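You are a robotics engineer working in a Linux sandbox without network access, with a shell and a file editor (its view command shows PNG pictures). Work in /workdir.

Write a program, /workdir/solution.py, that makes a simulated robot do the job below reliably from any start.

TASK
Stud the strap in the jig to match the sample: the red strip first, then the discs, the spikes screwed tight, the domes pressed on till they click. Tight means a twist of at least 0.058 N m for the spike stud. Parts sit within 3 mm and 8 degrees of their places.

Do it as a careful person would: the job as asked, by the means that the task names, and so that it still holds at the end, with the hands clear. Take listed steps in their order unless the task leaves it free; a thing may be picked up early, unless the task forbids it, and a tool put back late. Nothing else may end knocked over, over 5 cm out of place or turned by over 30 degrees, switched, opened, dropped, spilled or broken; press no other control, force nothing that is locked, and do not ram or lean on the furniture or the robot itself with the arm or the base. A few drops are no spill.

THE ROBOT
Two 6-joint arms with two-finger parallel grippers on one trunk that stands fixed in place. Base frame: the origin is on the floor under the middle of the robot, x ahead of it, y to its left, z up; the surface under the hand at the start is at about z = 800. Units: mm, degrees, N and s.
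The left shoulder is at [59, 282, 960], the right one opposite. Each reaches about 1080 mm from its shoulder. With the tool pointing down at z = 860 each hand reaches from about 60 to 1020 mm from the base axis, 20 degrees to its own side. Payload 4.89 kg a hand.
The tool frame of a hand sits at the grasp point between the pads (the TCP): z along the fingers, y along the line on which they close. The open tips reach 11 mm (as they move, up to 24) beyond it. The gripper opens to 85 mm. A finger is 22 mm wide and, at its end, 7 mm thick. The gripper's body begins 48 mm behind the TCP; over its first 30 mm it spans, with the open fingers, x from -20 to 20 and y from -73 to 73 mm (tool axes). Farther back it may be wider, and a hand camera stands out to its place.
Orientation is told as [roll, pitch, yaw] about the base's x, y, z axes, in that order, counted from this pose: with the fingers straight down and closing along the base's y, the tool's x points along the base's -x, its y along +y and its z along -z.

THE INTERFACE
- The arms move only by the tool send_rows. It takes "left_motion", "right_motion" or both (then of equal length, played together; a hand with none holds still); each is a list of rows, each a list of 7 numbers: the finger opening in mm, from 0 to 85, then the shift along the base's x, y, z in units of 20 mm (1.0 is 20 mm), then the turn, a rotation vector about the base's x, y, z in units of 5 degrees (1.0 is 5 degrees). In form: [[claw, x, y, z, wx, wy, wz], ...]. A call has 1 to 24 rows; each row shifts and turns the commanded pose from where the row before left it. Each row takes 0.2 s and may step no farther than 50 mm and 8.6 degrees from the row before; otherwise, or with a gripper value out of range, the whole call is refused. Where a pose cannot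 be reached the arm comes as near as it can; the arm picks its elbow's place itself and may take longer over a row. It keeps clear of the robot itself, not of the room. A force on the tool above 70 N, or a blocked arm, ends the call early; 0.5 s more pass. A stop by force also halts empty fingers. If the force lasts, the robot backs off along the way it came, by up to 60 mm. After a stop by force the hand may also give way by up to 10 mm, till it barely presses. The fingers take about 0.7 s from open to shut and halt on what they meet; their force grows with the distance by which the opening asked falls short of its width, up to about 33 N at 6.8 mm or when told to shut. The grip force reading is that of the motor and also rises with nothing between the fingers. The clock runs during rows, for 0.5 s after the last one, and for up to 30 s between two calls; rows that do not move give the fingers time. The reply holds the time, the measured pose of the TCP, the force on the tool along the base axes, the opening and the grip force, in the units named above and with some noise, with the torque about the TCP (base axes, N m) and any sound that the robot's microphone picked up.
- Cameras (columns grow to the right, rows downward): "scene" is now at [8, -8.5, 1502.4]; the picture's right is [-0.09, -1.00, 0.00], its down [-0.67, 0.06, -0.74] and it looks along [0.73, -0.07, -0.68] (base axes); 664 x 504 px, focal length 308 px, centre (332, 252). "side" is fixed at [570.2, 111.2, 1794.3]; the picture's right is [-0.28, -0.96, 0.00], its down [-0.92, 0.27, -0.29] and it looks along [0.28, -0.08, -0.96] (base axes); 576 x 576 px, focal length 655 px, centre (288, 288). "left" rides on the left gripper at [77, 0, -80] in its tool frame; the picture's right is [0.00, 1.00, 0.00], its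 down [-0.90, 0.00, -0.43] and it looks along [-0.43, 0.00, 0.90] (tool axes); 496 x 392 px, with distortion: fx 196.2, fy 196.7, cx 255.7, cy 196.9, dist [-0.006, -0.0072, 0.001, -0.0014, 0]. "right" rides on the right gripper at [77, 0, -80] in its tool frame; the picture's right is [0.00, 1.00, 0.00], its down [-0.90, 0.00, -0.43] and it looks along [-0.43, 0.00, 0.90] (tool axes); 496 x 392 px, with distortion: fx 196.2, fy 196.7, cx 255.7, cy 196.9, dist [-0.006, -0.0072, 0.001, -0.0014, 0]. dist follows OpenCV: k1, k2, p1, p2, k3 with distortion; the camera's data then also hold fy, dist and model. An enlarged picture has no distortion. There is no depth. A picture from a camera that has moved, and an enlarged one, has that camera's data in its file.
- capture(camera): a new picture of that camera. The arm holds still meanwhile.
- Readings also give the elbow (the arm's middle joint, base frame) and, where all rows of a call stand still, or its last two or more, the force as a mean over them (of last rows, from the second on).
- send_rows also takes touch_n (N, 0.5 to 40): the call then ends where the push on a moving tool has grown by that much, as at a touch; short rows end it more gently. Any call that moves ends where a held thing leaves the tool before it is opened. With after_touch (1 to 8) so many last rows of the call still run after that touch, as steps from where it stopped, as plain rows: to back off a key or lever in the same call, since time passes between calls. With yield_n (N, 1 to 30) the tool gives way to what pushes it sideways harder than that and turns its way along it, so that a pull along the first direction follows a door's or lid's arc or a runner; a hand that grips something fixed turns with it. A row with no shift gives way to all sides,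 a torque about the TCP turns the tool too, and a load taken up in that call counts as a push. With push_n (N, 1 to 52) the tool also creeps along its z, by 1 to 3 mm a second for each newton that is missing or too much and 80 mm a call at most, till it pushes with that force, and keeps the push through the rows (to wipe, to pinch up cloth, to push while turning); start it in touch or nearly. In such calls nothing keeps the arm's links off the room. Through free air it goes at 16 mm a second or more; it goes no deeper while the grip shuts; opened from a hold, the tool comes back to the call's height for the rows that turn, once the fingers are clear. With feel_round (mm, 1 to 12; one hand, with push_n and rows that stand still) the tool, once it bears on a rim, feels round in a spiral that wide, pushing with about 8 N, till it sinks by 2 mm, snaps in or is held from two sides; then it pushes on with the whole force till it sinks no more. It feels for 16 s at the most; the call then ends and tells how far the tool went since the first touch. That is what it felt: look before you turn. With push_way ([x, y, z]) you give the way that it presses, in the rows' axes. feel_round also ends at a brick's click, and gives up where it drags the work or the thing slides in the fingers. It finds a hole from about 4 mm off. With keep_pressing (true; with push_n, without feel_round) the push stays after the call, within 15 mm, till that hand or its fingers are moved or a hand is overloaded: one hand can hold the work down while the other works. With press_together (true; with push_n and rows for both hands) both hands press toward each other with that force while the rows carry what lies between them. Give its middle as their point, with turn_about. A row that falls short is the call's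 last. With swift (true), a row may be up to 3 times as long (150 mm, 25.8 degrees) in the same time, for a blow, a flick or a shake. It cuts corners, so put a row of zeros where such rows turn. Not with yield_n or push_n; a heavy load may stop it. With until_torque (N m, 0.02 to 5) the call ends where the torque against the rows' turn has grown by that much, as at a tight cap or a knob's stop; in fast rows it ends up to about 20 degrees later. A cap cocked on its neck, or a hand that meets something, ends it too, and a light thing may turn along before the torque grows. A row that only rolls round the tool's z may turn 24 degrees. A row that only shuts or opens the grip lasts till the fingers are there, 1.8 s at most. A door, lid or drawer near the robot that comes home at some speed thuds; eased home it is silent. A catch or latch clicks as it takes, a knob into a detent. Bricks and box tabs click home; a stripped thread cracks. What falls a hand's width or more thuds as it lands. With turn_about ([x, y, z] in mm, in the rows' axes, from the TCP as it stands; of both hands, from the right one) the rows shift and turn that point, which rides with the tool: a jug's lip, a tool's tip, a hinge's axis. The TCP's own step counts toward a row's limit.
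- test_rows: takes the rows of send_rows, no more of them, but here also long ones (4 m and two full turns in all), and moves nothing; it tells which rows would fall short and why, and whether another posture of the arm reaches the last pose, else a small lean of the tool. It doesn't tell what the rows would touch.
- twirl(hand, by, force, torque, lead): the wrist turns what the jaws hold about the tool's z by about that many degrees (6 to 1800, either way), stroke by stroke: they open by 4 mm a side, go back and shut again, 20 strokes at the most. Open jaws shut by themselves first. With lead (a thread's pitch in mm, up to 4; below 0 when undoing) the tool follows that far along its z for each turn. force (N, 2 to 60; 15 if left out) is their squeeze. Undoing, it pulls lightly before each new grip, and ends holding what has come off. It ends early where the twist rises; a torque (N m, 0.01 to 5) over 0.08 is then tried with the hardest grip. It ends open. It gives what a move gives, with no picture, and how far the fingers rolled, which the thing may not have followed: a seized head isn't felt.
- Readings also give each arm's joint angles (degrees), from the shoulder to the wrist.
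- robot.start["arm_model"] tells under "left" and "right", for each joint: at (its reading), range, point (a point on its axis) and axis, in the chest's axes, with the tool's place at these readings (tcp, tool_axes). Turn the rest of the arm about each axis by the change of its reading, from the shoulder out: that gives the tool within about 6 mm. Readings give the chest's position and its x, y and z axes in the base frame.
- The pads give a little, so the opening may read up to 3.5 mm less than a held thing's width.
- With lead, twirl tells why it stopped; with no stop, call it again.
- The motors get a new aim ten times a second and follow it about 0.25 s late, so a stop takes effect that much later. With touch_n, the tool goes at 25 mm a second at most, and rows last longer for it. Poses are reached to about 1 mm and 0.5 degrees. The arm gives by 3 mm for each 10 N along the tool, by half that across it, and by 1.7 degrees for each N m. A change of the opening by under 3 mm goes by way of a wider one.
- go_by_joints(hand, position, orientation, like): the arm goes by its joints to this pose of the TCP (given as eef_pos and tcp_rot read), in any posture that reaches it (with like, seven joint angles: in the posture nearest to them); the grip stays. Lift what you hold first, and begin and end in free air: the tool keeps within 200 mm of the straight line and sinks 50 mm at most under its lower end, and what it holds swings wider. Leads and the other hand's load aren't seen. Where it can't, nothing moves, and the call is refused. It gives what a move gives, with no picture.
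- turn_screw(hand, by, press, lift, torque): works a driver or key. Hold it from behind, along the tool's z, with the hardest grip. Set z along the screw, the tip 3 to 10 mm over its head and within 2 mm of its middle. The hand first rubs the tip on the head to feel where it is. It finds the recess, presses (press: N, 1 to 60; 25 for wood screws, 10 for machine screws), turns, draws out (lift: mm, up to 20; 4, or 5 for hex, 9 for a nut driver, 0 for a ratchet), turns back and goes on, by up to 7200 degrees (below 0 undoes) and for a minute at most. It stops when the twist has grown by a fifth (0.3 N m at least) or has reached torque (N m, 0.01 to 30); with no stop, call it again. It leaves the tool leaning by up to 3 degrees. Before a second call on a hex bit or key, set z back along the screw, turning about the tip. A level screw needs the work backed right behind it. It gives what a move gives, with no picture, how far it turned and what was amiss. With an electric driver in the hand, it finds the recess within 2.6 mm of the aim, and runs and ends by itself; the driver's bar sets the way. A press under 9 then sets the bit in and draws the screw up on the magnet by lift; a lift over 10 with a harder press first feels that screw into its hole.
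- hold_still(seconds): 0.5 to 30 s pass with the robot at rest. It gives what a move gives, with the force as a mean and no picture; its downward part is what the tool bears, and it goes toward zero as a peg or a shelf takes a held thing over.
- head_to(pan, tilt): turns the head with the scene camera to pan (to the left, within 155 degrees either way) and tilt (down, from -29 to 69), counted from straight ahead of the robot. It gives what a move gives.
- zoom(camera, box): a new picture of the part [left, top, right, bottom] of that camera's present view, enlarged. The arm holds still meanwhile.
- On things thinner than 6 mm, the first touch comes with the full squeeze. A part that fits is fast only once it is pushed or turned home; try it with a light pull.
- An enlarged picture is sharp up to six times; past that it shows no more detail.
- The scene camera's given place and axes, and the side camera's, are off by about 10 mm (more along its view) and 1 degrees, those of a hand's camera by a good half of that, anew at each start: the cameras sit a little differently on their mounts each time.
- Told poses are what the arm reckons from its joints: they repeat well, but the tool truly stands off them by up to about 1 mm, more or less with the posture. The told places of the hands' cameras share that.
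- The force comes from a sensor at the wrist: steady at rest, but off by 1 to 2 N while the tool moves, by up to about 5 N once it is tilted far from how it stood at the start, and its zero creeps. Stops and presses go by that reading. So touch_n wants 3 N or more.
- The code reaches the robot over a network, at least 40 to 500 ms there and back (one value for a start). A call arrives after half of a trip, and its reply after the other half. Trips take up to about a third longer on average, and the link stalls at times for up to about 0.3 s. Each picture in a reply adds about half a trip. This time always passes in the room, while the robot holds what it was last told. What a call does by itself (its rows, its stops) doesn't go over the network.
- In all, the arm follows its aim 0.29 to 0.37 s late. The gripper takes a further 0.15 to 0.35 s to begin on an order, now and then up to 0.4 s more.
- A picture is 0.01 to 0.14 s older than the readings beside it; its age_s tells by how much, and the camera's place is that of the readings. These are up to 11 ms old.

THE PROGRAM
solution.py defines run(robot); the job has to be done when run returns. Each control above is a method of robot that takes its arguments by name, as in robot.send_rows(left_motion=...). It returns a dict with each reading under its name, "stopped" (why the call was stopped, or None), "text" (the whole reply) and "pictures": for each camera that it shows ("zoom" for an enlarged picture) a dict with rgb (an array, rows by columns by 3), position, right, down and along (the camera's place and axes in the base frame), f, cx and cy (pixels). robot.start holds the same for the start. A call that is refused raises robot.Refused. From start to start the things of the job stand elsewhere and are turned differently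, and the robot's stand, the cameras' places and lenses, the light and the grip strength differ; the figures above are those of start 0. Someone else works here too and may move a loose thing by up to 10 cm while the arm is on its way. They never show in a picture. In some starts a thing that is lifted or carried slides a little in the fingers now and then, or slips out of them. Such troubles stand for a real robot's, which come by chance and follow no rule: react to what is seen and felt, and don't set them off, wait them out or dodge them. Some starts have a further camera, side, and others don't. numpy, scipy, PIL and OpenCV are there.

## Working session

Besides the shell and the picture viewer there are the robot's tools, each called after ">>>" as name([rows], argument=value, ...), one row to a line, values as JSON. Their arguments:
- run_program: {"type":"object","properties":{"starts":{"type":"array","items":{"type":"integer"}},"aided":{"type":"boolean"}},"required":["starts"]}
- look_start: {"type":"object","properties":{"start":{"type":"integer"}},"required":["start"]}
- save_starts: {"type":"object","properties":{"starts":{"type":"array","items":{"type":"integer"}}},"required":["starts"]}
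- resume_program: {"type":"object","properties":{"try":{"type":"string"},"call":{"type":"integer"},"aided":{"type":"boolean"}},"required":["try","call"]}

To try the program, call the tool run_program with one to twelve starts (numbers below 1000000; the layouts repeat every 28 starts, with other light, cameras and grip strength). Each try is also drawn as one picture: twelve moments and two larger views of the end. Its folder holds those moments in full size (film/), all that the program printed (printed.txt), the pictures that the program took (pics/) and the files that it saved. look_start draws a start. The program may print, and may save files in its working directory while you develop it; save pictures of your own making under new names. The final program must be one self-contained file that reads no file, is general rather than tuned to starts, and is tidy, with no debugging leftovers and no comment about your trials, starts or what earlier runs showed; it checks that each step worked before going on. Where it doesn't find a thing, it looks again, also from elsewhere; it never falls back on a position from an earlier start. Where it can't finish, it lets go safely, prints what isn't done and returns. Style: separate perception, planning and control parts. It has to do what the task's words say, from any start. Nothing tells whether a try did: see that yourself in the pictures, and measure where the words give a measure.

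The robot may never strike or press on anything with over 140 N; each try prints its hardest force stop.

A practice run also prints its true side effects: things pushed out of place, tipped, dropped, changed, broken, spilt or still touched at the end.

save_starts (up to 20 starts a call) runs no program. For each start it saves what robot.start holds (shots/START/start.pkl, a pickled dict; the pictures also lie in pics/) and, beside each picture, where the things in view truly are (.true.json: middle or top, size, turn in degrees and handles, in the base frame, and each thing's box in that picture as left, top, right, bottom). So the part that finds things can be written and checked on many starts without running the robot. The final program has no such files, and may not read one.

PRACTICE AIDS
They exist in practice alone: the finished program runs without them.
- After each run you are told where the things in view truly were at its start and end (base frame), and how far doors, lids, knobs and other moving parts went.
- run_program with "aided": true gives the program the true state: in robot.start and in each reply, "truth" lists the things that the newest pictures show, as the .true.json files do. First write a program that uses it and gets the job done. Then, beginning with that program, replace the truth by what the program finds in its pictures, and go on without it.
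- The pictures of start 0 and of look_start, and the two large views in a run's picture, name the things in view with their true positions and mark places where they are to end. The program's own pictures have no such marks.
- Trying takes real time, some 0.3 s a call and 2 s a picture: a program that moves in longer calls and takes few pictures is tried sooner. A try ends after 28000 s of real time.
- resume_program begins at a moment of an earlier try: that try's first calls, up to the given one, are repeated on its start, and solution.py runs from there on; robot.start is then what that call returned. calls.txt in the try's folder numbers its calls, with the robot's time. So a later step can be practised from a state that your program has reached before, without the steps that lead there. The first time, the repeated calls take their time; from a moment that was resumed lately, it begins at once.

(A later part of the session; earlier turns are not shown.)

```bash
cd /workdir && ls && wc -l src/* && cat build.sh && cat ed.py && cat hooks.py
```

```text
__pycache__
all_truth.txt
an1.py
ba0.py
build.sh
chk.py
data
dev.py
e1.py
e2.py
e3.py
e4.py
e5.py
e6.py
ed.py
hooks.py
kin0.py
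lib0.py
lib1.py
lib2.py
mont.py
pics
prep.py
runs
shots
solution.py
src
src_old
src_v2
src_v3
src_v4
start0
t1.py
t10.py
t11.py
t12.py
t13.py
t14.py
t15.py
t16.py
t17.py
t18.py
t19.py
t2.py
t20.py
t21.py
t22.py
t23.py
t24.py
t25.py
t26.py
t27.py
t28.py
t29.py
t3.py
t30.py
t31.py
t32.py
t33.py
t34.py
t4.py
t5.py
t6.py
t7.py
t8.py
t9.py
v
x_cal.py
x_short.py
  105 src/a_head.py
  177 src/b_shapes.py
  421 src/c_percep.py
  509 src/d_plan.py
  186 src/e_control.py
  543 src/f_job.py
 1941 total
#!/bin/bash
# build.sh [extra.py ...] : development build; build.sh final : the plain program
cd /workdir
if [ "$1" = final ]; then cat src/*.py > solution.py; else cat src/*.py hooks.py "$@" > solution.py; fi
python3 -c "import ast;ast.parse(open('solution.py').read())" && python3 -c "import solution"
def sub(f,a,b,n=1):
    s=open(f).read(); assert s.count(a)>=1,(f,a); assert n!=1 or s.count(a)==1,(f,a,s.count(a)); open(f,'w').write(s.replace(a,b))
def cut(f,a,b,new=''):
    s=open(f).read(); i=s.index(a); j=s.index(b,i) if b else len(s); open(f,'w').write(s[:i]+new+s[j:])
A,B,C,D,E_,F=['/workdir/src/'+n for n in ('a_head.py','b_shapes.py','c_percep.py','d_plan.py','e_control.py','f_job.py')]


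# ================================================================ development only
import time as _time, traceback as _tb, pickle as _pk, random as _rnd
np.set_printoptions(precision=2, suppress=True, linewidth=200)
_T0 = _time.time()
_CAP = 5200
_INJECT = 0.42
class _Cap(BaseException): pass
class _Spy:
    def __init__(s, r):
        s._r = r; s.start = r.start; s.Refused = r.Refused; s.truth = {}; s.last_truth = []; s.t = 0; s.npic = 0; s.calls = 0; s.inject = 0; s.ninj = 0
    def __getattr__(s, n):
        f = getattr(s._r, n)
        def g(**k):
            if _time.time() - _T0 > _CAP: raise _Cap()
            h = _JOB and _JOB.hand
            if n == 'send_rows' and h and h.grip and h.claw == 0 and len(k) == 1 and _tb.extract_stack()[-5].name == 'move' and s.ninj < 5 and _rnd.random() < s.inject:
                key, rows = next(iter(k.items())); c = _rnd.randint(1, len(rows))
                if c <= 19:
                    s.ninj += 1; w = h.grip.width + 4
                    f(**{key: rows[:c] + [[0.0] * 7] + [[w] + [0.0] * 6] * 4}); r = f(**{key: [[0.0] * 7]}); s.calls += 2
                    r = dict(r); r['stopped'] = 'the held thing left the tool (INJECTED)'; _log('      ! INJECTED', h.grip.shape.name, _JOB.board.to_local(r[h.side + '_eef_pos']).round())
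                    return r
            r = f(**k); s.calls += 1
            if 't' in r: s.t = r['t']
            if r.get('pictures'):
                s.npic += 1
                T = r.get('truth') or []; s.last_truth = T if isinstance(T, list) else T['things']
            st = r.get('stopped') or ''
            if 'changed by as much' in st: st = ''
            if st or r.get('heard'):
                _log('      !', st[:90], r.get('heard') or '')
            return r
        return g
_SPY = None; _JOB = None; _REC = []
_print = print
def _log(*a):
    with open('log.txt', 'a') as f: _print('[%4.0f|%4.0f|c%d]' % (_SPY.t, _time.time() - _T0, _SPY.calls), *a, file=f)
def print(*a):
    _log('>>>', *a)
    if not str(a[0]).startswith('a spike is tight'): _print('%.0f' % _SPY.t, *a, flush=True)
def _truth(name, near, r=30):
    L = [t for t in _SPY.last_truth if name in t['name'] and 'board' not in t['name'] and gap(t['centre'], near) < r]
    return min(L, key=lambda t: gap(t['centre'], near), default=None)
_NAME = {'spike': 'spike stud', 'dome': 'dome stud', 'disc': 'concho', 'strip': 'red leather'}
def _cmp(p):
    if p is None: return 'None'
    t = _truth(_NAME[p.shape.name], p.middle)
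    s = '%s%s %.2f at %s tilt %.0f' % (p.shape.name, ' ' + p.colour if p.colour else '', p.score, _JOB.board.to_local(p.middle).round(1), p.pose.tilt)
    return s + (' err %s true tilt %s' % ((p.middle - t['centre']).round(1), t.get('tilt')) if t else '')
def _hs(h): return 'g%.1f/%.0f F%s' % (h.opening, h._read('grip_force'), h._read('force'))
def _wrap(cls, name, before=None, after=None):
    f = getattr(cls, name)
    def g(self, *a, **k):
        if before: before(self, *a, **k)
        r = f(self, *a, **k)
        if after: after(self, r, *a, **k)
        return r
    setattr(cls, name, g)
def _rec(kind, pics, **k):
    _REC.append(dict(kind=kind, board=(_JOB.board.origin, _JOB.board.axes), truth=_SPY.last_truth, pics=[(p.index, p.camera.origin, p.camera.axes, p.focal, p.centre) for p in pics], **k))
    _pk.dump(_REC, open('rec.pkl', 'wb'))
_wrap(Hand, 'look', after=lambda s, r, *a: setattr(r, 'index', _SPY.npic))
_wrap(Scout, 'views', after=lambda s, r, targets, width, *a, **k: _rec('views', r, targets=np.array(targets), width=width, caller=_tb.extract_stack()[-3].name))
_wrap(Scout, 'calibrate', after=lambda s, r, a: _log('cal', s.hand.side, s.hand.mount_error.origin, turn_between(np.eye(3), s.hand.mount_error.axes), 'board', s.board.origin, 'herr %.2f' % s.hand.height_error))
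_wrap(Scout, 'touch', after=lambda s, r, spot, a: _log('  touch', spot, 'felt %.2f' % r))
_wrap(Scout, 'read_sample', after=lambda s, r, a: _log('sample', [p.colour or '%s %.2f' % (p.shape.name, p.score) for p in s.sample]))
def _cl(s, r, p, *a): _log('  close', s.hand.side, 'guess %s %.2f t%.0f %s ->' % (p.shape.name, p.score, p.pose.tilt, s.board.to_local(p.middle)[:2].round()), _cmp(r))
_wrap(Scout, 'see_strip', after=_cl); _wrap(Scout, 'see_small_part', after=_cl)
_wrap(Scout, 'search', before=lambda s, sh, around, most, *a: _log('search', [x.name for x in sh], s.board.to_local(around).round(), most))
def _mv(s, part, pick): _log('take', s.hand.side, part.shape.name, 'lean %.0f head %.0f x %.1f hold %.1f' % (np.degrees(np.arcsin(-pick.tool.axes[2, 0])), bearing(-pick.tool.axes[:, 0]), pick.grip.pose.origin[0], pick.grip.hold))
_wrap(Job, 'take', before=_mv, after=lambda s, r, *a: _log('  taken', _hs(s.hand), s.hand.grip.pose.origin))
_wrap(Job, 'put_down', before=lambda s, m: _log('put down', s.board.to_local(m.spot)[:2], 'head %.0f tilt %.0f fall %.1f' % (m.heading, m.tilt, s.hand.grip.fall(m.tilt))))
_wrap(Job, 'make_fast', before=lambda s, seat, tool: _log('  down at', s.board.to_local(seat.pose.origin)[0].round(), 'off', s.hand.pose.origin - tool.origin, 'fall %.1f lean %.1f' % (s.hand.grip.fall(), 180 - tool.tilt), _hs(s.hand)), after=lambda s, r, *a: r or _log('  NOT FAST'))
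_wrap(Hand, 'tug', after=lambda s, r: _log('  tug', r, _hs(s)))
_wrap(Hand, 'tighten', after=lambda s, r, st: _log('  tighten', r, 'strength', st, _hs(s)))
_wrap(Job, 'push', before=lambda s, part, p: _log('push', s.hand.side, part.shape.name, 'way', (p.way @ s.board.axes)[:2], 'lean %.0f' % (180 - p.tool.tilt), 'tip z %.1f' % (lowest_corner(p.tool, 0) - s.board.origin[2])))
_fn = find_near
def find_near(shape, pose, pictures, *a, **k):
    r = _fn(shape, pose, pictures, *a, **k); who = _tb.extract_stack()[-2].name
    if who == 'inspect': _log('  inspect', _cmp(r), 'off', r.pose.origin - pose.origin, 'tilt %.1f' % r.pose.tilt)
    elif who in ('locate', 'read_sample'): _log('  ', who, '%.2f' % r.score, r.pose.origin - pose.origin)
    return r
_run = run
_init = Job.__init__
def _ini(s, r):
    global _JOB
    _init(s, r); _JOB = s
Job.__init__ = _ini
def run(robot):
    global _SPY, _T0
    _T0 = _time.time(); _SPY = _Spy(robot)
    _rnd.seed()
    if _rnd.random() < _INJECT: _SPY.inject = 0.25
    _log('inject', _SPY.inject)
    try: _run(_SPY)
    except _Cap: print('CAP')
    except Exception: print(_tb.format_exc())
    print('end', _SPY.npic, 'pictures', 'inject', _SPY.ninj)
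```

```bash
cd /workdir && cat src/a_head.py src/b_shapes.py
```

```text
"""Stud the strap in the jig to match the sample.

Perception finds the parts by fitting their outlines to pictures of the hand
cameras, planning picks arm poses within reach, and control moves the hands.
The job at the end of the file ties the three together and checks each step.
Units are mm, degrees and N, in the robot's base frame unless said otherwise.
"""
import itertools
from collections import Counter
from dataclasses import dataclass, field
from functools import cached_property, lru_cache

import cv2
import numpy as np
from scipy.optimize import least_squares
from scipy.spatial.transform import Rotation

X_AXIS, Y_AXIS, UP = np.eye(3)


class Setback(Exception):
    """A step did not work out; the message says how."""


# ---------------------------------------------------------------- geometry

def unit(vector):
    return np.asarray(vector, float) / np.linalg.norm(vector)


def flat(vector):
    """The horizontal part of a vector."""
    return np.array([vector[0], vector[1], 0.0])


def gap(a, b):
    """Horizontal distance between two points."""
    return float(np.hypot(a[0] - b[0], a[1] - b[1]))


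def turn(axis, degrees):
    return Rotation.from_rotvec(unit(axis) * degrees, degrees=True).as_matrix()


def turn_by(rotation_vector):
    return Rotation.from_rotvec(rotation_vector, degrees=True).as_matrix()


def turn_between(start, end):
    """Rotation vector that takes one orientation to another."""
    return Rotation.from_matrix(end @ start.T).as_rotvec(degrees=True)


def bearing(vector):
    return float(np.degrees(np.arctan2(vector[1], vector[0])))


def direction(heading, tilt=90.0):
    """Unit vector that is tilted from the vertical toward a heading."""
    h, t = np.radians([heading, tilt])
    return np.array([np.sin(t) * np.cos(h), np.sin(t) * np.sin(h), np.cos(t)])


def angle_between(a, b):
    return float(np.degrees(np.arccos(np.clip(unit(a) @ unit(b), -1, 1))))


def upright(heading=0.0, tilt=0.0):
    """Axes whose z is direction(heading, tilt)."""
    return turn(UP, heading) @ turn(Y_AXIS, tilt)


@dataclass(frozen=True, eq=False)
class Pose:
    """An origin and three axes (the columns)."""
    origin: np.ndarray
    axes: np.ndarray = field(default_factory=lambda: np.eye(3))

    @property
    def z(self):
        return self.axes[:, 2]

    @property
    def tilt(self):
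        return angle_between(self.z, UP)

    def to_world(self, points):
        return np.asarray(points, float) @ self.axes.T + self.origin

    def to_local(self, points):
        return (np.asarray(points, float) - self.origin) @ self.axes

    def inverse(self):
        return Pose(-self.origin @ self.axes, self.axes.T)

    def shifted(self, offset):
        return Pose(self.origin + offset, self.axes)

    def turned(self, rotation, pivot):
        return Pose(pivot + rotation @ (self.origin - pivot), rotation @ self.axes)

    def __matmul__(self, other):
        return Pose(self.to_world(other.origin), self.axes @ other.axes)


# ---------------------------------------------------------------- the things
# The board's frame lies on its face under the middle post: x along the strap, z up.

TABLE_HEIGHT = 800.0    # roughly; it is measured
PITCH = 34.0
POST_OFFSETS = [PITCH * k for k in range(-3, 4)]
BOARD_HALF = np.array([305.0, 118.0])
BOARD_THICKNESS = 8.7
STRAP_TOP = 4.0
REST_HEIGHT = 8.0       # of the rests that hold the strip and the discs ready
STRIP_REST = np.array([0.0, 80.0, REST_HEIGHT])
DISC_RESTS = [np.array([x, y, REST_HEIGHT]) for x in (200.0, 260.0) for y in (40.0, -35.0)]
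DISC_AREA = np.mean(DISC_RESTS, axis=0)
SAMPLE = np.array([0.0, -90.0, 1.2])
STUD_AREA = np.array([-250.0, -30.0, 0.0])
THREAD_ENTRY = 1.0      # a spike sinks this far over its post before the thread takes
THREAD_PITCH = 0.7
TIGHT_TWIST = 0.058     # N m


def ring(radius, height, count=40):
    angles = np.arange(count) * 2 * np.pi / count
    return np.column_stack([radius * np.cos(angles), radius * np.sin(angles), np.full(count, height)])


def box(xs, ys, zs):
    return np.array(list(itertools.product(xs, ys, zs)), float)


def block(x, y, length, width, height):
    return box((x - length / 2, x + length / 2), (y - width / 2, y + width / 2), (-BOARD_THICKNESS, height))


def lathed(profile):
    return np.vstack([ring(radius, height) for radius, height in profile])


@dataclass(frozen=True, eq=False)
class Shape:
    """A body that stands on its origin."""
    name: str
    hull: np.ndarray
    rims: tuple = ()    # round edges on flat faces: centre, radius, +1 on top or -1 underneath
    wall: float = 0.0   # height of the straight sides, by which it is gripped
    pieces: tuple = ()  # convex pieces whose outlines show in a picture, if not the whole hull

    @cached_property
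    def height(self):
        return float(self.hull[:, 2].max())

    @cached_property
    def width(self):
        return float(np.ptp(self.hull[:, 1]))

    def middle(self, pose):
        return pose.origin + pose.z * self.height / 2

    def lowest(self, pose):
        return float(pose.to_world(self.hull)[:, 2].min())

    def resting(self, point, axes):
        """The pose with these axes whose middle is over a point of the ground."""
        pose = Pose(point - axes[:, 2] * self.height / 2, axes)
        return pose.shifted(UP * (point[2] - self.lowest(pose)))


def posts(heights, offsets=(0.0,)):
    """Posts that stand in a row."""
    feet = [X_AXIS * offset for offset in offsets]
    pieces = tuple(foot + lathed([(2.0, 0.0), (2.0, h - 1.8), (1.05, h)]) for foot, h in zip(feet, heights))
    return Shape("post", np.vstack(pieces), tuple((foot + UP * h, 1.05, 1) for foot, h in zip(feet, heights)), 0.0, pieces)


BORE = ((np.zeros(3), 2.25, -1),)
DOME_CAP = [(7.1 * np.cos(a), 7.9 + 5.8 * np.sin(a)) for a in np.linspace(0, 1.5, 7)]
SPIKE = Shape("spike", lathed([(6.1, 0.0), (6.1, 10.0), (1.5, 24.4), (0.7, 26.0)]), BORE, 10.0)
DOME = Shape("dome", lathed([(7.1, 0.0)] + DOME_CAP), BORE, 8.0)
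DISC = Shape("disc", lathed([(11.7, 0.0), (11.7, 2.7), (10.4, 4.0)]),
             ((UP * 4.0, 2.75, 1), (UP * 4.0, 10.4, 1), (np.zeros(3), 2.75, -1), (np.zeros(3), 11.4, -1)), 2.7)
STRIP = Shape("strip", box((-120, 120), (-15, 15), (0, 3)),
              tuple((np.array([x, 0.0, 3.0]), 2.75, 1) for x in POST_OFFSETS), 3.0,
              (box((-120, 120), (-15, 15), [3]),))
STUDS = (SPIKE, DOME)
POST_LENGTH = {SPIKE: 12.0, DOME: 9.0}    # above the strap, of the post that takes such a stud

# The ways in which a loose part can rest: its tilts, and how many headings to try for each.
REST_POSES = {SPIKE: ((0, 1), (8, 8), (90, 28), (107, 28)),
              DOME: ((0, 1), (90, 16), (180, 1)),
              DISC: ((0, 1), (17, 8), (31, 12), (180, 1))}

# What is fixed on the board: jig, clamps, rests and the sample's card, strap and strip.
FIXTURES = ([block(0, 0, *(2 * BOARD_HALF), 0.0), block(0, 0, 312, 56, STRAP_TOP)]
            + [block(x, 0, 26, 24, 10.0) for x in (-144, 144)]
            + [block(x, 0, 15, 56, 6.0) for x in (-149, 149)]
            + [block(x, STRIP_REST[1], 7, 25, REST_HEIGHT) for x in (-85, 85)]
            + [ring(7.0, 0.0) + rest for rest in DISC_RESTS]
            + [block(0, -80, 300, 66, SAMPLE[2]), block(*SAMPLE[:2], 280, 42, 5.2), block(*SAMPLE[:2], 240, 30, 8.2)])
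# Room that is left to the tools which stand beyond the board's far end.
TOOL_CORNER = [block(470, 0, 280, 400, 70.0), block(530, 0, 160, 400, 125.0)]

# How things look from above: patches (x, y, length, width, colour), the later over the earlier.
DARK, WOOD, RED, WHITE = (60, 56, 54), (180, 140, 98), (180, 70, 65), (230, 228, 220)
JIG_PLAN = [(0, 0, 350, 226, WOOD), (0, 0, 290, 42, DARK), (0, -80, 300, 66, WHITE),
            (*SAMPLE[:2], 280, 42, DARK), (*SAMPLE[:2], 240, 30, RED), (*STRIP_REST[:2], 240, 30, RED)]
BOARD_PLAN = [(0, 0, 660, 286, DARK), (0, 0, *(2 * BOARD_HALF), WOOD)] + JIG_PLAN
HUES = {"red": 0.0, "brass": 48.0, "teal": 180.0}


@dataclass(eq=False)
class Part:
    """A thing where it was last seen, and how clearly it was seen there."""
    shape: Shape
    pose: Pose
    score: float = 1.0
    colour: str = ""

    @property
    def middle(self):
        return self.shape.middle(self.pose)

    @property
    def hull(self):
        return self.pose.to_world(self.shape.hull)

    @property
    def lying(self):
        """Whether it is a stud that is not on its foot, or a disc on its face."""
        return self.pose.tilt > (30.0 if self.shape in STUDS else 90.0)

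    @property
    def propped(self):
        """Whether it is a flat part with one side up on something."""
        return self.shape not in STUDS and 8.0 < self.pose.tilt <= 90.0


@dataclass(eq=False)
class Seat(Part):
    """Where a part is to end, and how far the post stands out there before it does."""
    stub: float = 0.0
    filled: bool = False


# ---------------------------------------------------------------- the hand's shape

TOOL_DOWN = np.diag([-1.0, 1.0, -1.0])
PAD_HALF_WIDTH = 11.0
FINGER_THICKNESS = 7.5
WIDE_OPEN = 85.0


def tool_axes(heading, lean=0.0):
    """The camera looks along the heading; a positive lean points the fingers that way too."""
    return upright(heading, -lean) @ TOOL_DOWN


def fingertip(opening):
    """How far the fingertips reach beyond the TCP."""
    return float(np.sqrt(57.0 ** 2 - (opening / 2 - 5.5) ** 2) - 32.7)


def finger_boxes(opening):
    """Ranges of x, y and z in the tool frame: pad, finger and linkage on either side."""
    half, tip = opening / 2, fingertip(opening)
    across = (-PAD_HALF_WIDTH, PAD_HALF_WIDTH)
    one_side = [(across, (half, half + FINGER_THICKNESS), (tip - 38, tip)),
                (across, (half + FINGER_THICKNESS, half + 15), (tip - 38, tip - 14)),
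                ((-20, 20), (half + 3, half + 33), (-78, tip - 36))]
    return one_side + [(xs, (-ys[1], -ys[0]), zs) for xs, ys, zs in one_side]


BODY_BOXES = [((-20, 20), (-50, 50), (-78, -48)),        # palm
              ((-38, 38), (-38, 38), (-200, -78)),       # motor and flange
              ((-58, -36), (-20, 20), (-130, -82)),      # box on its back
              ((62, 100), (-16, 16), (-112, -74)),       # camera
              ((-50, 50), (-50, 50), (-300, -200))]      # wrist
```

```bash
cd /workdir && cat src/d_plan.py
```

```text
# ---------------------------------------------------------------- planning

ROLL_LIMIT = 168.0      # of the last joint, a little inside its range
REACH_MARGIN = 3.0
STEEPEST_LEAN = 60.0
STANDS_UP_FROM = 14.0   # a stud let go at this tilt rocks upright
FALLS_FLAT_FROM = 75.0  # and a disc let go at this one falls face up
PUSH_LENGTH = 30.0
APPROACH_ROOM = 10.0    # the fingers open this much wider than a part to take it
RELEASE_ROOM = 7.0      # and this much to let it go
EVERY_HEADING = np.arange(0.0, 360.0, 15.0)


class Arm:
    """Closed-form inverse kinematics of one arm, elbow and wrist up."""

    def __init__(self, start, side):
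        model = start["arm_model"][side]
        points, axes = np.array(model["point"]), np.array(model["axis"])
        in_plane = points - np.outer(points @ axes[1], axes[1])
        self.side = side
        self.base = np.array(start["chest position"]) + points[0]
        self.sense = float(np.sign(axes[0][2]))
        self.upper_arm = np.linalg.norm(in_plane[3] - in_plane[1])
        self.forearm = np.linalg.norm(in_plane[4] - in_plane[3])
        self.side_step = (points[5] - points[0]) @ axes[1]
        self.wrist_link = np.linalg.norm(np.cross(points[6] - points[5], axes[6]))
        self.hand_length = abs((np.array(model["tcp"]) - points[5]) @ axes[6])

    def _wrist(self, tool):
        """The end of the forearm from the shoulder (out, up), and the direction of the link after it."""
        centre = tool.origin - self.hand_length * tool.z - self.base
        swing = np.arctan2(centre[1], centre[0]) - np.arcsin(self.side_step / max(np.hypot(*centre[:2]), 200.0))
        out = np.array([np.cos(swing), np.sin(swing), 0.0])
        x, y, z = tool.z
        link = unit([-z * out[0], -z * out[1], x * out[0] + y * out[1]])
        end = centre - self.wrist_link * link
        return np.array([end @ out, end[2]]), link

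    def slack(self, tool):
        """How much farther the arm could stretch."""
        return float(self.upper_arm + self.forearm - np.linalg.norm(self._wrist(tool)[0]))

    def roll(self, tool):
        """The last joint's angle, counted in the sense that tightens a screw."""
        link = self._wrist(tool)[1] @ tool.axes
        return float(np.degrees(np.arctan2(link[1], -link[0])))

    def with_roll(self, tool, roll):
        return Pose(tool.origin, tool.axes @ turn(UP, roll - self.roll(tool)))

    def wrist_height(self, tool):
        return float(self.base[2] + self._wrist(tool)[0][1])

    def reaches(self, tool):
        return self.slack(tool) >= REACH_MARGIN and abs(self.roll(tool)) <= ROLL_LIMIT

    def stretched(self, tool, most=45.0, pivot=24.0):
        """The pose leant outward, about a point of its axis, as little as brings it within reach, or None."""
        axis, pivot = np.cross(flat(tool.origin - self.base), UP), tool.to_world(UP * pivot)
        for lean in np.arange(0.0, most + 0.1, 0.5):
            leant = tool.turned(turn(axis, lean), pivot)
            if self.slack(leant) >= REACH_MARGIN:
                return leant
        return None

    def outward(self, point):
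        return bearing(point - self.base)


def box_surface(ranges, step):
    lines = [np.linspace(low, high, int(np.ceil((high - low) / step)) + 1) for low, high in ranges]
    points = box(*lines)
    return points[((points == points.min(0)) | (points == points.max(0))).any(1)]


@lru_cache(maxsize=None)
def hand_surface(opening):
    """Points all over the hand, in the tool frame."""
    fingers = [box_surface(ranges, 4.0 if ranges[0][1] < 15 else 8.0) for ranges in finger_boxes(opening)]
    return np.vstack(fingers + [box_surface(ranges, 10.0 if ranges[2][0] > -250 else 25.0) for ranges in BODY_BOXES])


class Terrain:
    """A map of how high things stand on and around the board."""
    HALF = np.array([640, 440])

    def __init__(self, board, parts=(), margin=0):
        self.board = board
        self.heights = np.full(2 * self.HALF[::-1], -BOARD_THICKNESS, np.float32)
        hulls = FIXTURES + TOOL_CORNER + [board.to_local(part.hull) for part in parts]
        for hull in sorted(hulls, key=lambda points: points[:, 2].max()):
            corners = cv2.convexHull(np.rint(hull[:, :2] + self.HALF).astype(np.int32))
            cv2.fillConvexPoly(self.heights, corners, float(hull[:, 2].max()))
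        if margin:
            self.heights = cv2.dilate(self.heights, cv2.getStructuringElement(cv2.MORPH_ELLIPSE, (2 * margin + 1,) * 2))

    def _cells(self, points):
        cells = np.rint(self.board.to_local(points)[..., :2] + self.HALF).astype(int).clip(0, 2 * self.HALF - 1)
        return cells[..., 1], cells[..., 0]

    def height(self, points):
        return self.board.origin[2] + self.heights[self._cells(points)]

    @cached_property
    def _open_radii(self):
        return cv2.distanceTransform((np.abs(self.heights) < 0.5).astype(np.uint8), cv2.DIST_L2, 5)

    def open_radius(self, points):
        """How far the board's face is bare around points."""
        return self._open_radii[self._cells(points)]

    def clearance(self, tool, opening, load=None):
        """How far the hand could sink. Beside the board its bulk keeps high, as anything may stand there."""
        local = hand_surface(round(opening))
        if load is not None:
            local = np.vstack([local, load])
        points = tool.to_world(local)
        heights = self.height(points)
        beside = heights < self.board.origin[2] - BOARD_THICKNESS + 0.1
        behind = np.maximum(-local[:, 2] - 10.0, 0.0)
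        return float((points[:, 2] - heights - np.where(beside, 0.35 * behind, np.minimum(0.1 * behind, 4.0))).min())


def waypoints(arm, start, goal):
    """Poses from start to goal, one for each row, along which the last joint turns evenly."""
    first, last = arm.roll(start), float(np.clip(arm.roll(goal), -ROLL_LIMIT, ROLL_LIMIT))
    swing = unit(np.cross(start.z, goal.z) + 1e-9 * X_AXIS) * angle_between(start.z, goal.z)
    count = max(int(np.ceil(np.linalg.norm(goal.origin - start.origin) / 42.0)), 1)
    while True:
        poses = [start]
        for share in np.arange(1, count + 1) / count:
            pose = Pose(start.origin + share * (goal.origin - start.origin), turn_by(share * swing) @ start.axes)
            poses.append(arm.with_roll(arm.stretched(pose) or pose, first + share * (last - first)))
        steps = list(zip(poses, poses[1:]))
        excess = max(max(np.linalg.norm(turn_between(a.axes, b.axes)) / 8.3, np.linalg.norm(b.origin - a.origin) / 48.0)
                     for a, b in steps)
        if excess <= 1.0 or count > 200:
            return poses[1:]
        count = max(int(count * excess), count + 1)


def route(arm, terrain, start, goal, opening, load=None, margin=6.0):
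    """The corners of a way to the goal that passes over everything in between."""
    between = [start] + waypoints(arm, start, goal)
    halves = [Pose((a.origin + b.origin) / 2, a.axes) for a, b in zip(between, between[1:])]
    lacking = [(margin - terrain.clearance(pose, opening, load), pose.origin[2]) for pose in between + halves]
    if max(lacking)[0] <= 0:
        return [goal]
    level = max(lack + z for lack, z in lacking)
    corners = [pose.shifted(UP * (level - pose.origin[2])) for pose in (start, goal) if level > pose.origin[2] + 1.0]
    return corners + [goal]


@dataclass(frozen=True, eq=False)
class Grip:
    """Where a part sits between the pads: its pose in the tool frame."""
    shape: Shape
    pose: Pose
    colour: str

    @classmethod
    def closing_on(cls, part, tool):
        """What becomes of a part when the pads centre and square it."""
        local = tool.inverse() @ part.pose
        if abs(local.z[1]) > 0.7:
            axes, level = turn(UP, -90 * np.sign(local.z[1])) @ turn(Y_AXIS, 90) @ turn(X_AXIS, 180), part.shape.height / 2
        else:
            axes, level = turn(Y_AXIS, np.degrees(np.arctan2(local.z[0], local.z[2]))), part.shape.wall / 2
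        return cls(part.shape, Pose(local.to_world(UP * level) * [1, 0, 1] - axes[:, 2] * level, axes), part.colour)

    @property
    def width(self):
        return self.shape.height if abs(self.pose.z[1]) > 0.7 else self.shape.width

    @property
    def easy_tilt(self):
        """The tilt at which it is best put down: a stud upright if it is held so, else the hand upright."""
        tilt = float(np.degrees(np.arctan2(self.pose.z[0], -self.pose.z[2])))
        if self.shape not in STUDS:
            return tilt
        return 0.0 if self.pose.tilt > 135 else float(np.copysign(88.0, tilt))

    @cached_property
    def surface(self):
        points = box_surface(((-120, 120), (-15, 15), (0, 3)), 4.0) if self.shape is STRIP else self.shape.hull
        return self.pose.to_world(points)

    @property
    def hold(self):
        """How deep the line of contact lies inside the pads, on average and up to 3 mm."""
        line = self.pose.to_world(np.outer(np.linspace(0, self.shape.wall, 9), UP))
        inside = np.minimum(PAD_HALF_WIDTH - np.abs(line[:, 0]), fingertip(self.width) - line[:, 2])
        return float(inside.clip(0, 3).mean())

    def tool_for(self, foot, heading, tilt=0.0):
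        """The tool pose that puts the part's foot there, tilted away from the heading."""
        return Pose(foot, upright(heading, -tilt)) @ self.pose.inverse()

    def fall(self, tilt=0.0):
        """How far the part is above the fingertips when it is tilted so."""
        tool = self.tool_for(np.zeros(3), 0.0, tilt)
        return self.shape.lowest(tool @ self.pose) - lowest_corner(tool, self.width)

    def tool_on(self, spot, heading, tilt=0.0):
        """The tool pose at which the part, or the fingertips under it, meet the ground at a spot."""
        foot = self.shape.resting(spot, upright(heading, -tilt)).origin
        return self.tool_for(foot + UP * max(self.fall(tilt), 0.0), heading, tilt)


def lowest_corner(tool, opening):
    return float(tool.origin[2] + tool.z[2] * fingertip(opening) - PAD_HALF_WIDTH * abs(tool.axes[2, 0]))


@dataclass(eq=False)
class Pick:
    """A way to take hold of a part."""
    arm: Arm
    tool: Pose
    grip: Grip
    cost: float


@dataclass(eq=False)
class Move:
    """A pick and a putting down: on the seat or, for a new grip, on a spot of the board."""
    pick: Pick
    heading: float
    cost: float
    seat: Seat = None
    spot: np.ndarray = None
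    tilt: float = 0.0
    drop: float = 0.0

    @property
    def arm(self):
        return self.pick.arm


@dataclass(eq=False)
class Push:
    """A stroke of the shut fingers that shifts a part which cannot be gripped where it is."""
    arm: Arm
    tool: Pose
    way: np.ndarray
    cost: float
    seat = None


def cheapest(options):
    return min(filter(None, options), key=lambda option: option.cost, default=None)


class Planner:
    """Finds the next move for a part among the things that stand around it."""

    def __init__(self, arms, board, part, standing, whim=0.0):
        """A whim adds up to that much to each pose's cost by chance, so that other ways get their turn."""
        self.arms, self.board, self.part, self.whim = arms, board, part, whim
        others = [other for other in standing if other is not part]
        self.terrain = Terrain(board, others, margin=1)
        self.roomy = Terrain(board, others, margin=5)
        self.with_part = Terrain(board, others + [part], margin=1)

    def direct_move(self, arms, seats):
        """The cheapest move of these arms straight to one of the seats, or None."""
        return cheapest([] if self.part.lying or self.part.propped else self._to_seats(arms, self.part, seats))

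    def preparing_move(self, arms, seats):
        """Their cheapest move to a spot from where the part is easier to seat, or None."""
        return self._regripping(arms, seats) or self._pushing(arms)

    def _regripping(self, arms, seats):
        if self.part.lying and self.part.shape is DISC:
            return cheapest(map(self._turning_over, arms))
        if self.part.lying:
            return cheapest(self._standing_up(arms) or self._laying_out(arms))
        if self.part.shape is STRIP:
            return cheapest(self.laying_aside(pick) for arm in arms for pick in self._upright_picks(arm, self.part))
        picks = [pick for arm in arms for pick in itertools.islice(self._upright_picks(arm, self.part), 4)]
        return self._relaying(sorted(picks, key=lambda pick: pick.cost), seats)

    def laying_aside(self, pick):
        """A move that puts the strip on its rests, or another part where it is easily taken up again, or None."""
        if pick.grip.shape is STRIP:
            along = self.board.axes[:, 0] * np.copysign(1.0, -pick.tool.axes[:, 0] @ self.board.axes[:, 0])
            return self.setting_down(pick, self.board.to_world(STRIP_REST), [bearing(along)])
        spots = sorted(self.free_spots, key=lambda spot: not within_easy_reach(pick.arm, spot))
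        return next(filter(None, (self.setting_down(pick, spot, tilt=pick.grip.easy_tilt) for spot in spots)), None)

    @cached_property
    def free_spots(self):
        """Open places on the board, the near and roomy ones first."""
        places = self.board.to_world(box(np.arange(-285, 286, 15), np.arange(-90, 91, 15), [0.0]))
        return sorted(places[self.terrain.open_radius(places) > 16.0], key=self._detour)

    def _detour(self, spot):
        return gap(spot, self.part.middle) + 12 * max(28.0 - float(self.terrain.open_radius(spot)), 0.0)

    def setting_down(self, pick, spot, headings=EVERY_HEADING, tilt=0.0, drop=0.0):
        """The cheapest move that puts a part on a spot, or lets it drop there, or None."""
        moves = []
        for heading in headings:
            cost = self._room(pick.arm, pick.grip.tool_on(spot + UP * drop, heading, tilt), pick.grip.width + RELEASE_ROOM)
            if cost is not None:
                moves.append(Move(pick, heading, pick.cost + cost + self._detour(spot) / 100, None, spot, tilt, drop))
        return cheapest(moves)

    def _room(self, arm, tool, opening):
        """A cost for a tool pose, or None if it is out of reach or too close to something."""
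        if not arm.reaches(tool) or arm.wrist_height(tool) < self.board.origin[2] + 125:
            return None
        if self.terrain.clearance(tool, opening) < -0.6:
            return None
        crowded = self.roomy.clearance(tool, opening + 4) < -1.5
        strained = max(20.0 - arm.slack(tool), 0.0) / 20 + abs(arm.roll(tool)) / 100 + abs(tool.origin[1] - arm.base[1]) / 300
        return 3.0 * crowded + strained + self.whim * np.random.random()

    def _grasp(self, part, heading, lean, tilt, along):
        """The tool pose that holds a part best, if it is to be let go at that tilt."""
        shape, axes = part.shape, tool_axes(heading, lean)
        level = shape.lowest(part.pose) + (0.5 if part.lying or part.propped else 1.5 if shape in STUDS else -2.0 - min(abs(lean), 20.0) / 14)
        width = Grip.closing_on(part, Pose(part.middle, axes)).width
        waist = part.pose.to_world(UP * (shape.wall if width == shape.width else shape.height) / 2)
        tool = Pose(waist - axes[:, 2] * fingertip(width), axes)
        tool = tool.shifted(UP * (level - lowest_corner(tool, width)))
        way = direction(heading)

        def merit(offset):
            grip = Grip.closing_on(part, tool.shifted(offset))
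            return grip.hold - 0.2 * (not part.propped) * max(grip.fall(tilt) - 2.0, 0.0) - 0.03 * abs(offset @ way)

        best = (-np.inf, None)
        for hoped, shift in sorted(((merit(way * shift), shift) for shift in np.arange(-10, 10.1, 1.25)), reverse=True):
            if hoped <= best[0]:
                break
            there = tool.shifted(way * (shift + along))
            lift = max(0.4 - self.terrain.clearance(there, width + APPROACH_ROOM), -self.terrain.clearance(there, width + 2), 0.0)
            best = max(best, (merit(way * shift + UP * lift), tuple(way * shift + UP * lift)))
        tool = tool.shifted(best[1])
        return tool.shifted(way * along), Grip.closing_on(part, tool).hold

    def _pick(self, arm, part, headings, lean, tilt=0.0, along=0.0):
        """The cheapest pick with one of these headings, or None."""
        picks = []
        for heading in headings:
            rough = Pose(part.middle + direction(heading) * along + UP * 15, tool_axes(heading, lean))
            if arm.slack(rough) < -25 or abs(arm.roll(rough)) > ROLL_LIMIT + 5:
                continue
            tool, hold = self._grasp(part, heading, lean, tilt, along)
            grip = Grip.closing_on(part, tool)
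            cost = self._room(arm, tool, grip.width + APPROACH_ROOM)
            if cost is not None and hold > 0.8:
                askew = abs(np.degrees(part.pose.z @ (tool.axes[:, 1] if part.propped else direction(heading))))
                aside = abs(grip.pose.origin[0]) * (2.0 if part.shape is SPIKE and not lean else 0.1)
                picks.append(Pick(arm, tool, grip, cost + 2 * (3.0 - hold) + abs(lean) / 5 + (not part.lying) * (askew / 2 + aside)))
        return cheapest(picks)

    def _upright_picks(self, arm, part):
        """Picks of an upright part, with ever more lean."""
        if part.shape is STRIP:
            headings = bearing(part.pose.axes[:, 0]) + np.array([0.0, 180.0])
            choices = [([heading], lean, along) for lean in (0, 10, -10, 20, -20, -30, -40)
                       for along in (0, -17, 17, -34, 34, -51, 51) for heading in headings]
        else:
            ahead = arm.outward(part.middle)
            choices = [(EVERY_HEADING + bearing(self.board.axes[:, 0]), 0, 0)]
            choices += [(ahead + np.arange(-75, 76, 15), lean, 0) for lean in (5, 10, 15, 20, 25)]
            choices += [(ahead + np.array([-140, -120, 120, 140]), lean, 0) for lean in (-30, -40)]
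        return filter(None, (self._pick(arm, part, headings, lean, along=along) for headings, lean, along in choices))

    def _to_seats(self, arms, part, seats):
        moves = []
        for arm in arms:
            for pick in itertools.islice(self._upright_picks(arm, part), 1 if part.shape is SPIKE else None):
                if moves and pick.tool.tilt < 180 - 5 * cheapest(moves).cost:
                    break
                moves += filter(None, [self._seating(pick, seat) for seat in seats])
        return moves

    def _seating(self, pick, seat):
        """The cheapest move that puts a part on its seat, or None."""
        arm, grip, foot = pick.arm, pick.grip, seat.pose.origin
        if grip.shape is SPIKE:
            tool = screwing_pose(arm, foot)
            centred = abs(grip.pose.origin[0]) < 1.0 and grip.pose.tilt > 170 and pick.tool.tilt > 179
            cost = pick.cost + abs(foot[1] - arm.base[1]) / 300
            return Move(pick, arm.outward(foot), cost + 2 * (180 - tool.tilt), seat) if tool and centred else None
        moves = []
        for heading in bearing(seat.pose.axes[:, 0]) + (np.array([0.0, 180.0]) if grip.shape is STRIP else EVERY_HEADING):
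            tool = grip.tool_for(foot + UP * (max(grip.fall(), 0.0) + 1.0), heading)
            cost = self._room(arm, tool, grip.width + RELEASE_ROOM)
            swung = grip.shape is STRIP and tool.axes[:, 0] @ pick.tool.axes[:, 0] < 0
            if cost is not None and arm.stretched(tool.shifted(UP * 14), most=1.0):
                moves.append(Move(pick, heading, pick.cost + cost + 20 * swung, seat))
        return cheapest(moves)

    def _relaying(self, picks, seats):
        """A move to a spot from where a hand can take the part straight to a seat, or None."""
        shape = self.part.shape
        takers = [arm for arm in self.arms
                  if shape is not SPIKE or any(screwing_pose(arm, seat.pose.origin) for seat in seats)]
        spots = [spot for spot in self.free_spots if any(within_easy_reach(arm, spot) for arm in takers)]
        spots.sort(key=lambda spot: self._detour(spot) + gap(spot, seats[0].pose.origin) / 2)
        for pick in picks:
            moves = filter(None, (self.setting_down(pick, spot, tilt=pick.grip.easy_tilt) for spot in spots))
            for move in itertools.islice(moves, 12):
                if self._to_seats(self.arms, Part(shape, Pose(move.spot)), seats):
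                    return move
        return None

    def _tipping_pick(self, arm, part, tilt):
        """A pick from over the tip of a lying stud that lets it be brought to this tilt, or None."""
        lean = max(part.pose.tilt - tilt - STEEPEST_LEAN, 0.0)
        headings = [bearing(-part.pose.z)] if part.pose.tilt < 165 else EVERY_HEADING
        return self._pick(arm, part, headings, lean, tilt) if lean <= 36 else None

    def _standing_up(self, arms):
        moves = []
        for pick in filter(None, (self._tipping_pick(arm, self.part, STANDS_UP_FROM) for arm in arms)):
            spots = (spot for spot in self.free_spots if within_easy_reach(pick.arm, spot))
            options = filter(None, (self.setting_down(pick, spot, tilt=STANDS_UP_FROM) for spot in spots))
            moves += itertools.islice(options, 12)
        return moves

    def _laying_out(self, arms):
        """Moves that put a stud on its side where, and pointing so that, it can be stood up."""
        shape, moves = self.part.shape, []
        for arm in arms:
            for pick, tilt in itertools.islice(self._lying_picks(arm, self.part), 1):
                for spot in self.free_spots:
                    headings = [heading for heading in EVERY_HEADING[::2]
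                                if self._tipping_pick(arm, Part(shape, shape.resting(spot, upright(heading, -tilt))), STANDS_UP_FROM)]
                    move = self.setting_down(pick, spot, headings, tilt)
                    if move:
                        moves.append(move)
                        break
        return moves

    def _lying_picks(self, arm, part):
        """Picks of a part that is not upright, each with the tilt at which to lay it down."""
        tip = bearing(part.pose.z)
        if part.pose.tilt > 120:
            groups = [[(self._tipping_pick(arm, part, 90.0), 90.0)]]
        else:
            groups = ([(self._pick(arm, part, [tip + around], sign * lean, tilt), tilt)
                       for around, tilt in ((180, 88.0), (0, -88.0), (90, 88.0), (-90, 88.0))
                       for sign in ((1, -1) if lean else (1,))] for lean in (0, 10, 20, 30))
        for group in groups:
            yield from sorted((option for option in group if option[0]),
                              key=lambda option: option[0].cost + 5 * (option[0].grip.width != part.shape.width))

    def _turning_over(self, arm):
        """A move that brings a disc from its face to beyond its edge, or None."""
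        pick = self._pick(arm, self.part, EVERY_HEADING, 35.0, FALLS_FLAT_FROM)
        spots = [spot for spot in self.free_spots if pick and within_easy_reach(arm, spot)][:30]
        moves = (self.setting_down(pick, spot, tilt=FALLS_FLAT_FROM, drop=drop) for drop in (10.0, 15.0, 20.0) for spot in spots)
        return next(filter(None, moves), None)

    def _pushing(self, arms):
        """A push, if possible to where the part can be gripped, or None."""
        part, hull, pushes = self.part, self.part.hull, []
        for way in map(direction, EVERY_HEADING + bearing(self.board.axes[:, 0])):
            trail = hull + np.arange(4.0, PUSH_LENGTH, 2.0)[:, None, None] * way
            if (self.terrain.height(trail) - trail[..., 2]).max() < 1.0:
                pushes.append(cheapest(self._push(arm, way, around) for arm in arms for around in (0, 90, 180, 270)))

        def helps(push):
            there = Part(part.shape, part.pose.shifted(push.way * PUSH_LENGTH * 0.7))
            picks = self._lying_picks if there.lying else self._upright_picks
            return any(any(picks(arm, there)) for arm in self.arms)

        pushes = sorted(filter(None, pushes), key=lambda push: push.cost)
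        return next(filter(helps, pushes), cheapest(pushes))

    def _push(self, arm, way, around):
        """The push one way with the hand turned that much from it, or None."""
        hull, axes = self.part.hull, tool_axes(bearing(way) + around)
        tips = box((-PAD_HALF_WIDTH, PAD_HALF_WIDTH), (-FINGER_THICKNESS, FINGER_THICKNESS), [fingertip(0.0)])
        behind = ((self.part.middle - hull) @ way).max() + (tips @ axes.T @ way).max() + 7.0
        tool = Pose(self.part.middle - way * behind + UP * fingertip(0.0), axes)
        farthest = way * PUSH_LENGTH * (way @ (tool.origin - arm.base) > 0)
        tool = arm.stretched(tool.shifted(farthest))
        if tool is None:
            return None
        stroke = [tool.shifted(way * distance - farthest) for distance in np.linspace(0, PUSH_LENGTH, 5)]
        tool = stroke[0].shifted(UP * (1.0 - min(self.terrain.clearance(pose, 0.0) for pose in stroke)))
        corners = tool.to_world(tips)
        bite = hull[:, 2].max() - corners[np.argsort(corners @ way)[2:], 2].max()
        cost = self._room(arm, tool, 0.0)
        if cost is None or bite < 2.0 or self.with_part.clearance(tool, 0.0) < 0.0:
            return None
        return Push(arm, tool, way, 100.0 + cost + 10.0 / bite + (180.0 - tool.tilt) / 10)


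def within_easy_reach(arm, spot):
    return arm.slack(Pose(spot + UP * 26, TOOL_DOWN)) > 12


def viewing_pose(arm, point, height):
    """The tool over a point, leant toward it as far as the reach demands, or None."""
    return arm.stretched(Pose(point + UP * height, tool_axes(arm.outward(point))), pivot=height)


def screwing_pose(arm, foot):
    """The tool over a spike on its post, as near to upright as the reach allows, or None."""
    return arm.stretched(Pose(foot + UP * 31, tool_axes(arm.outward(foot))), most=2.5)
```

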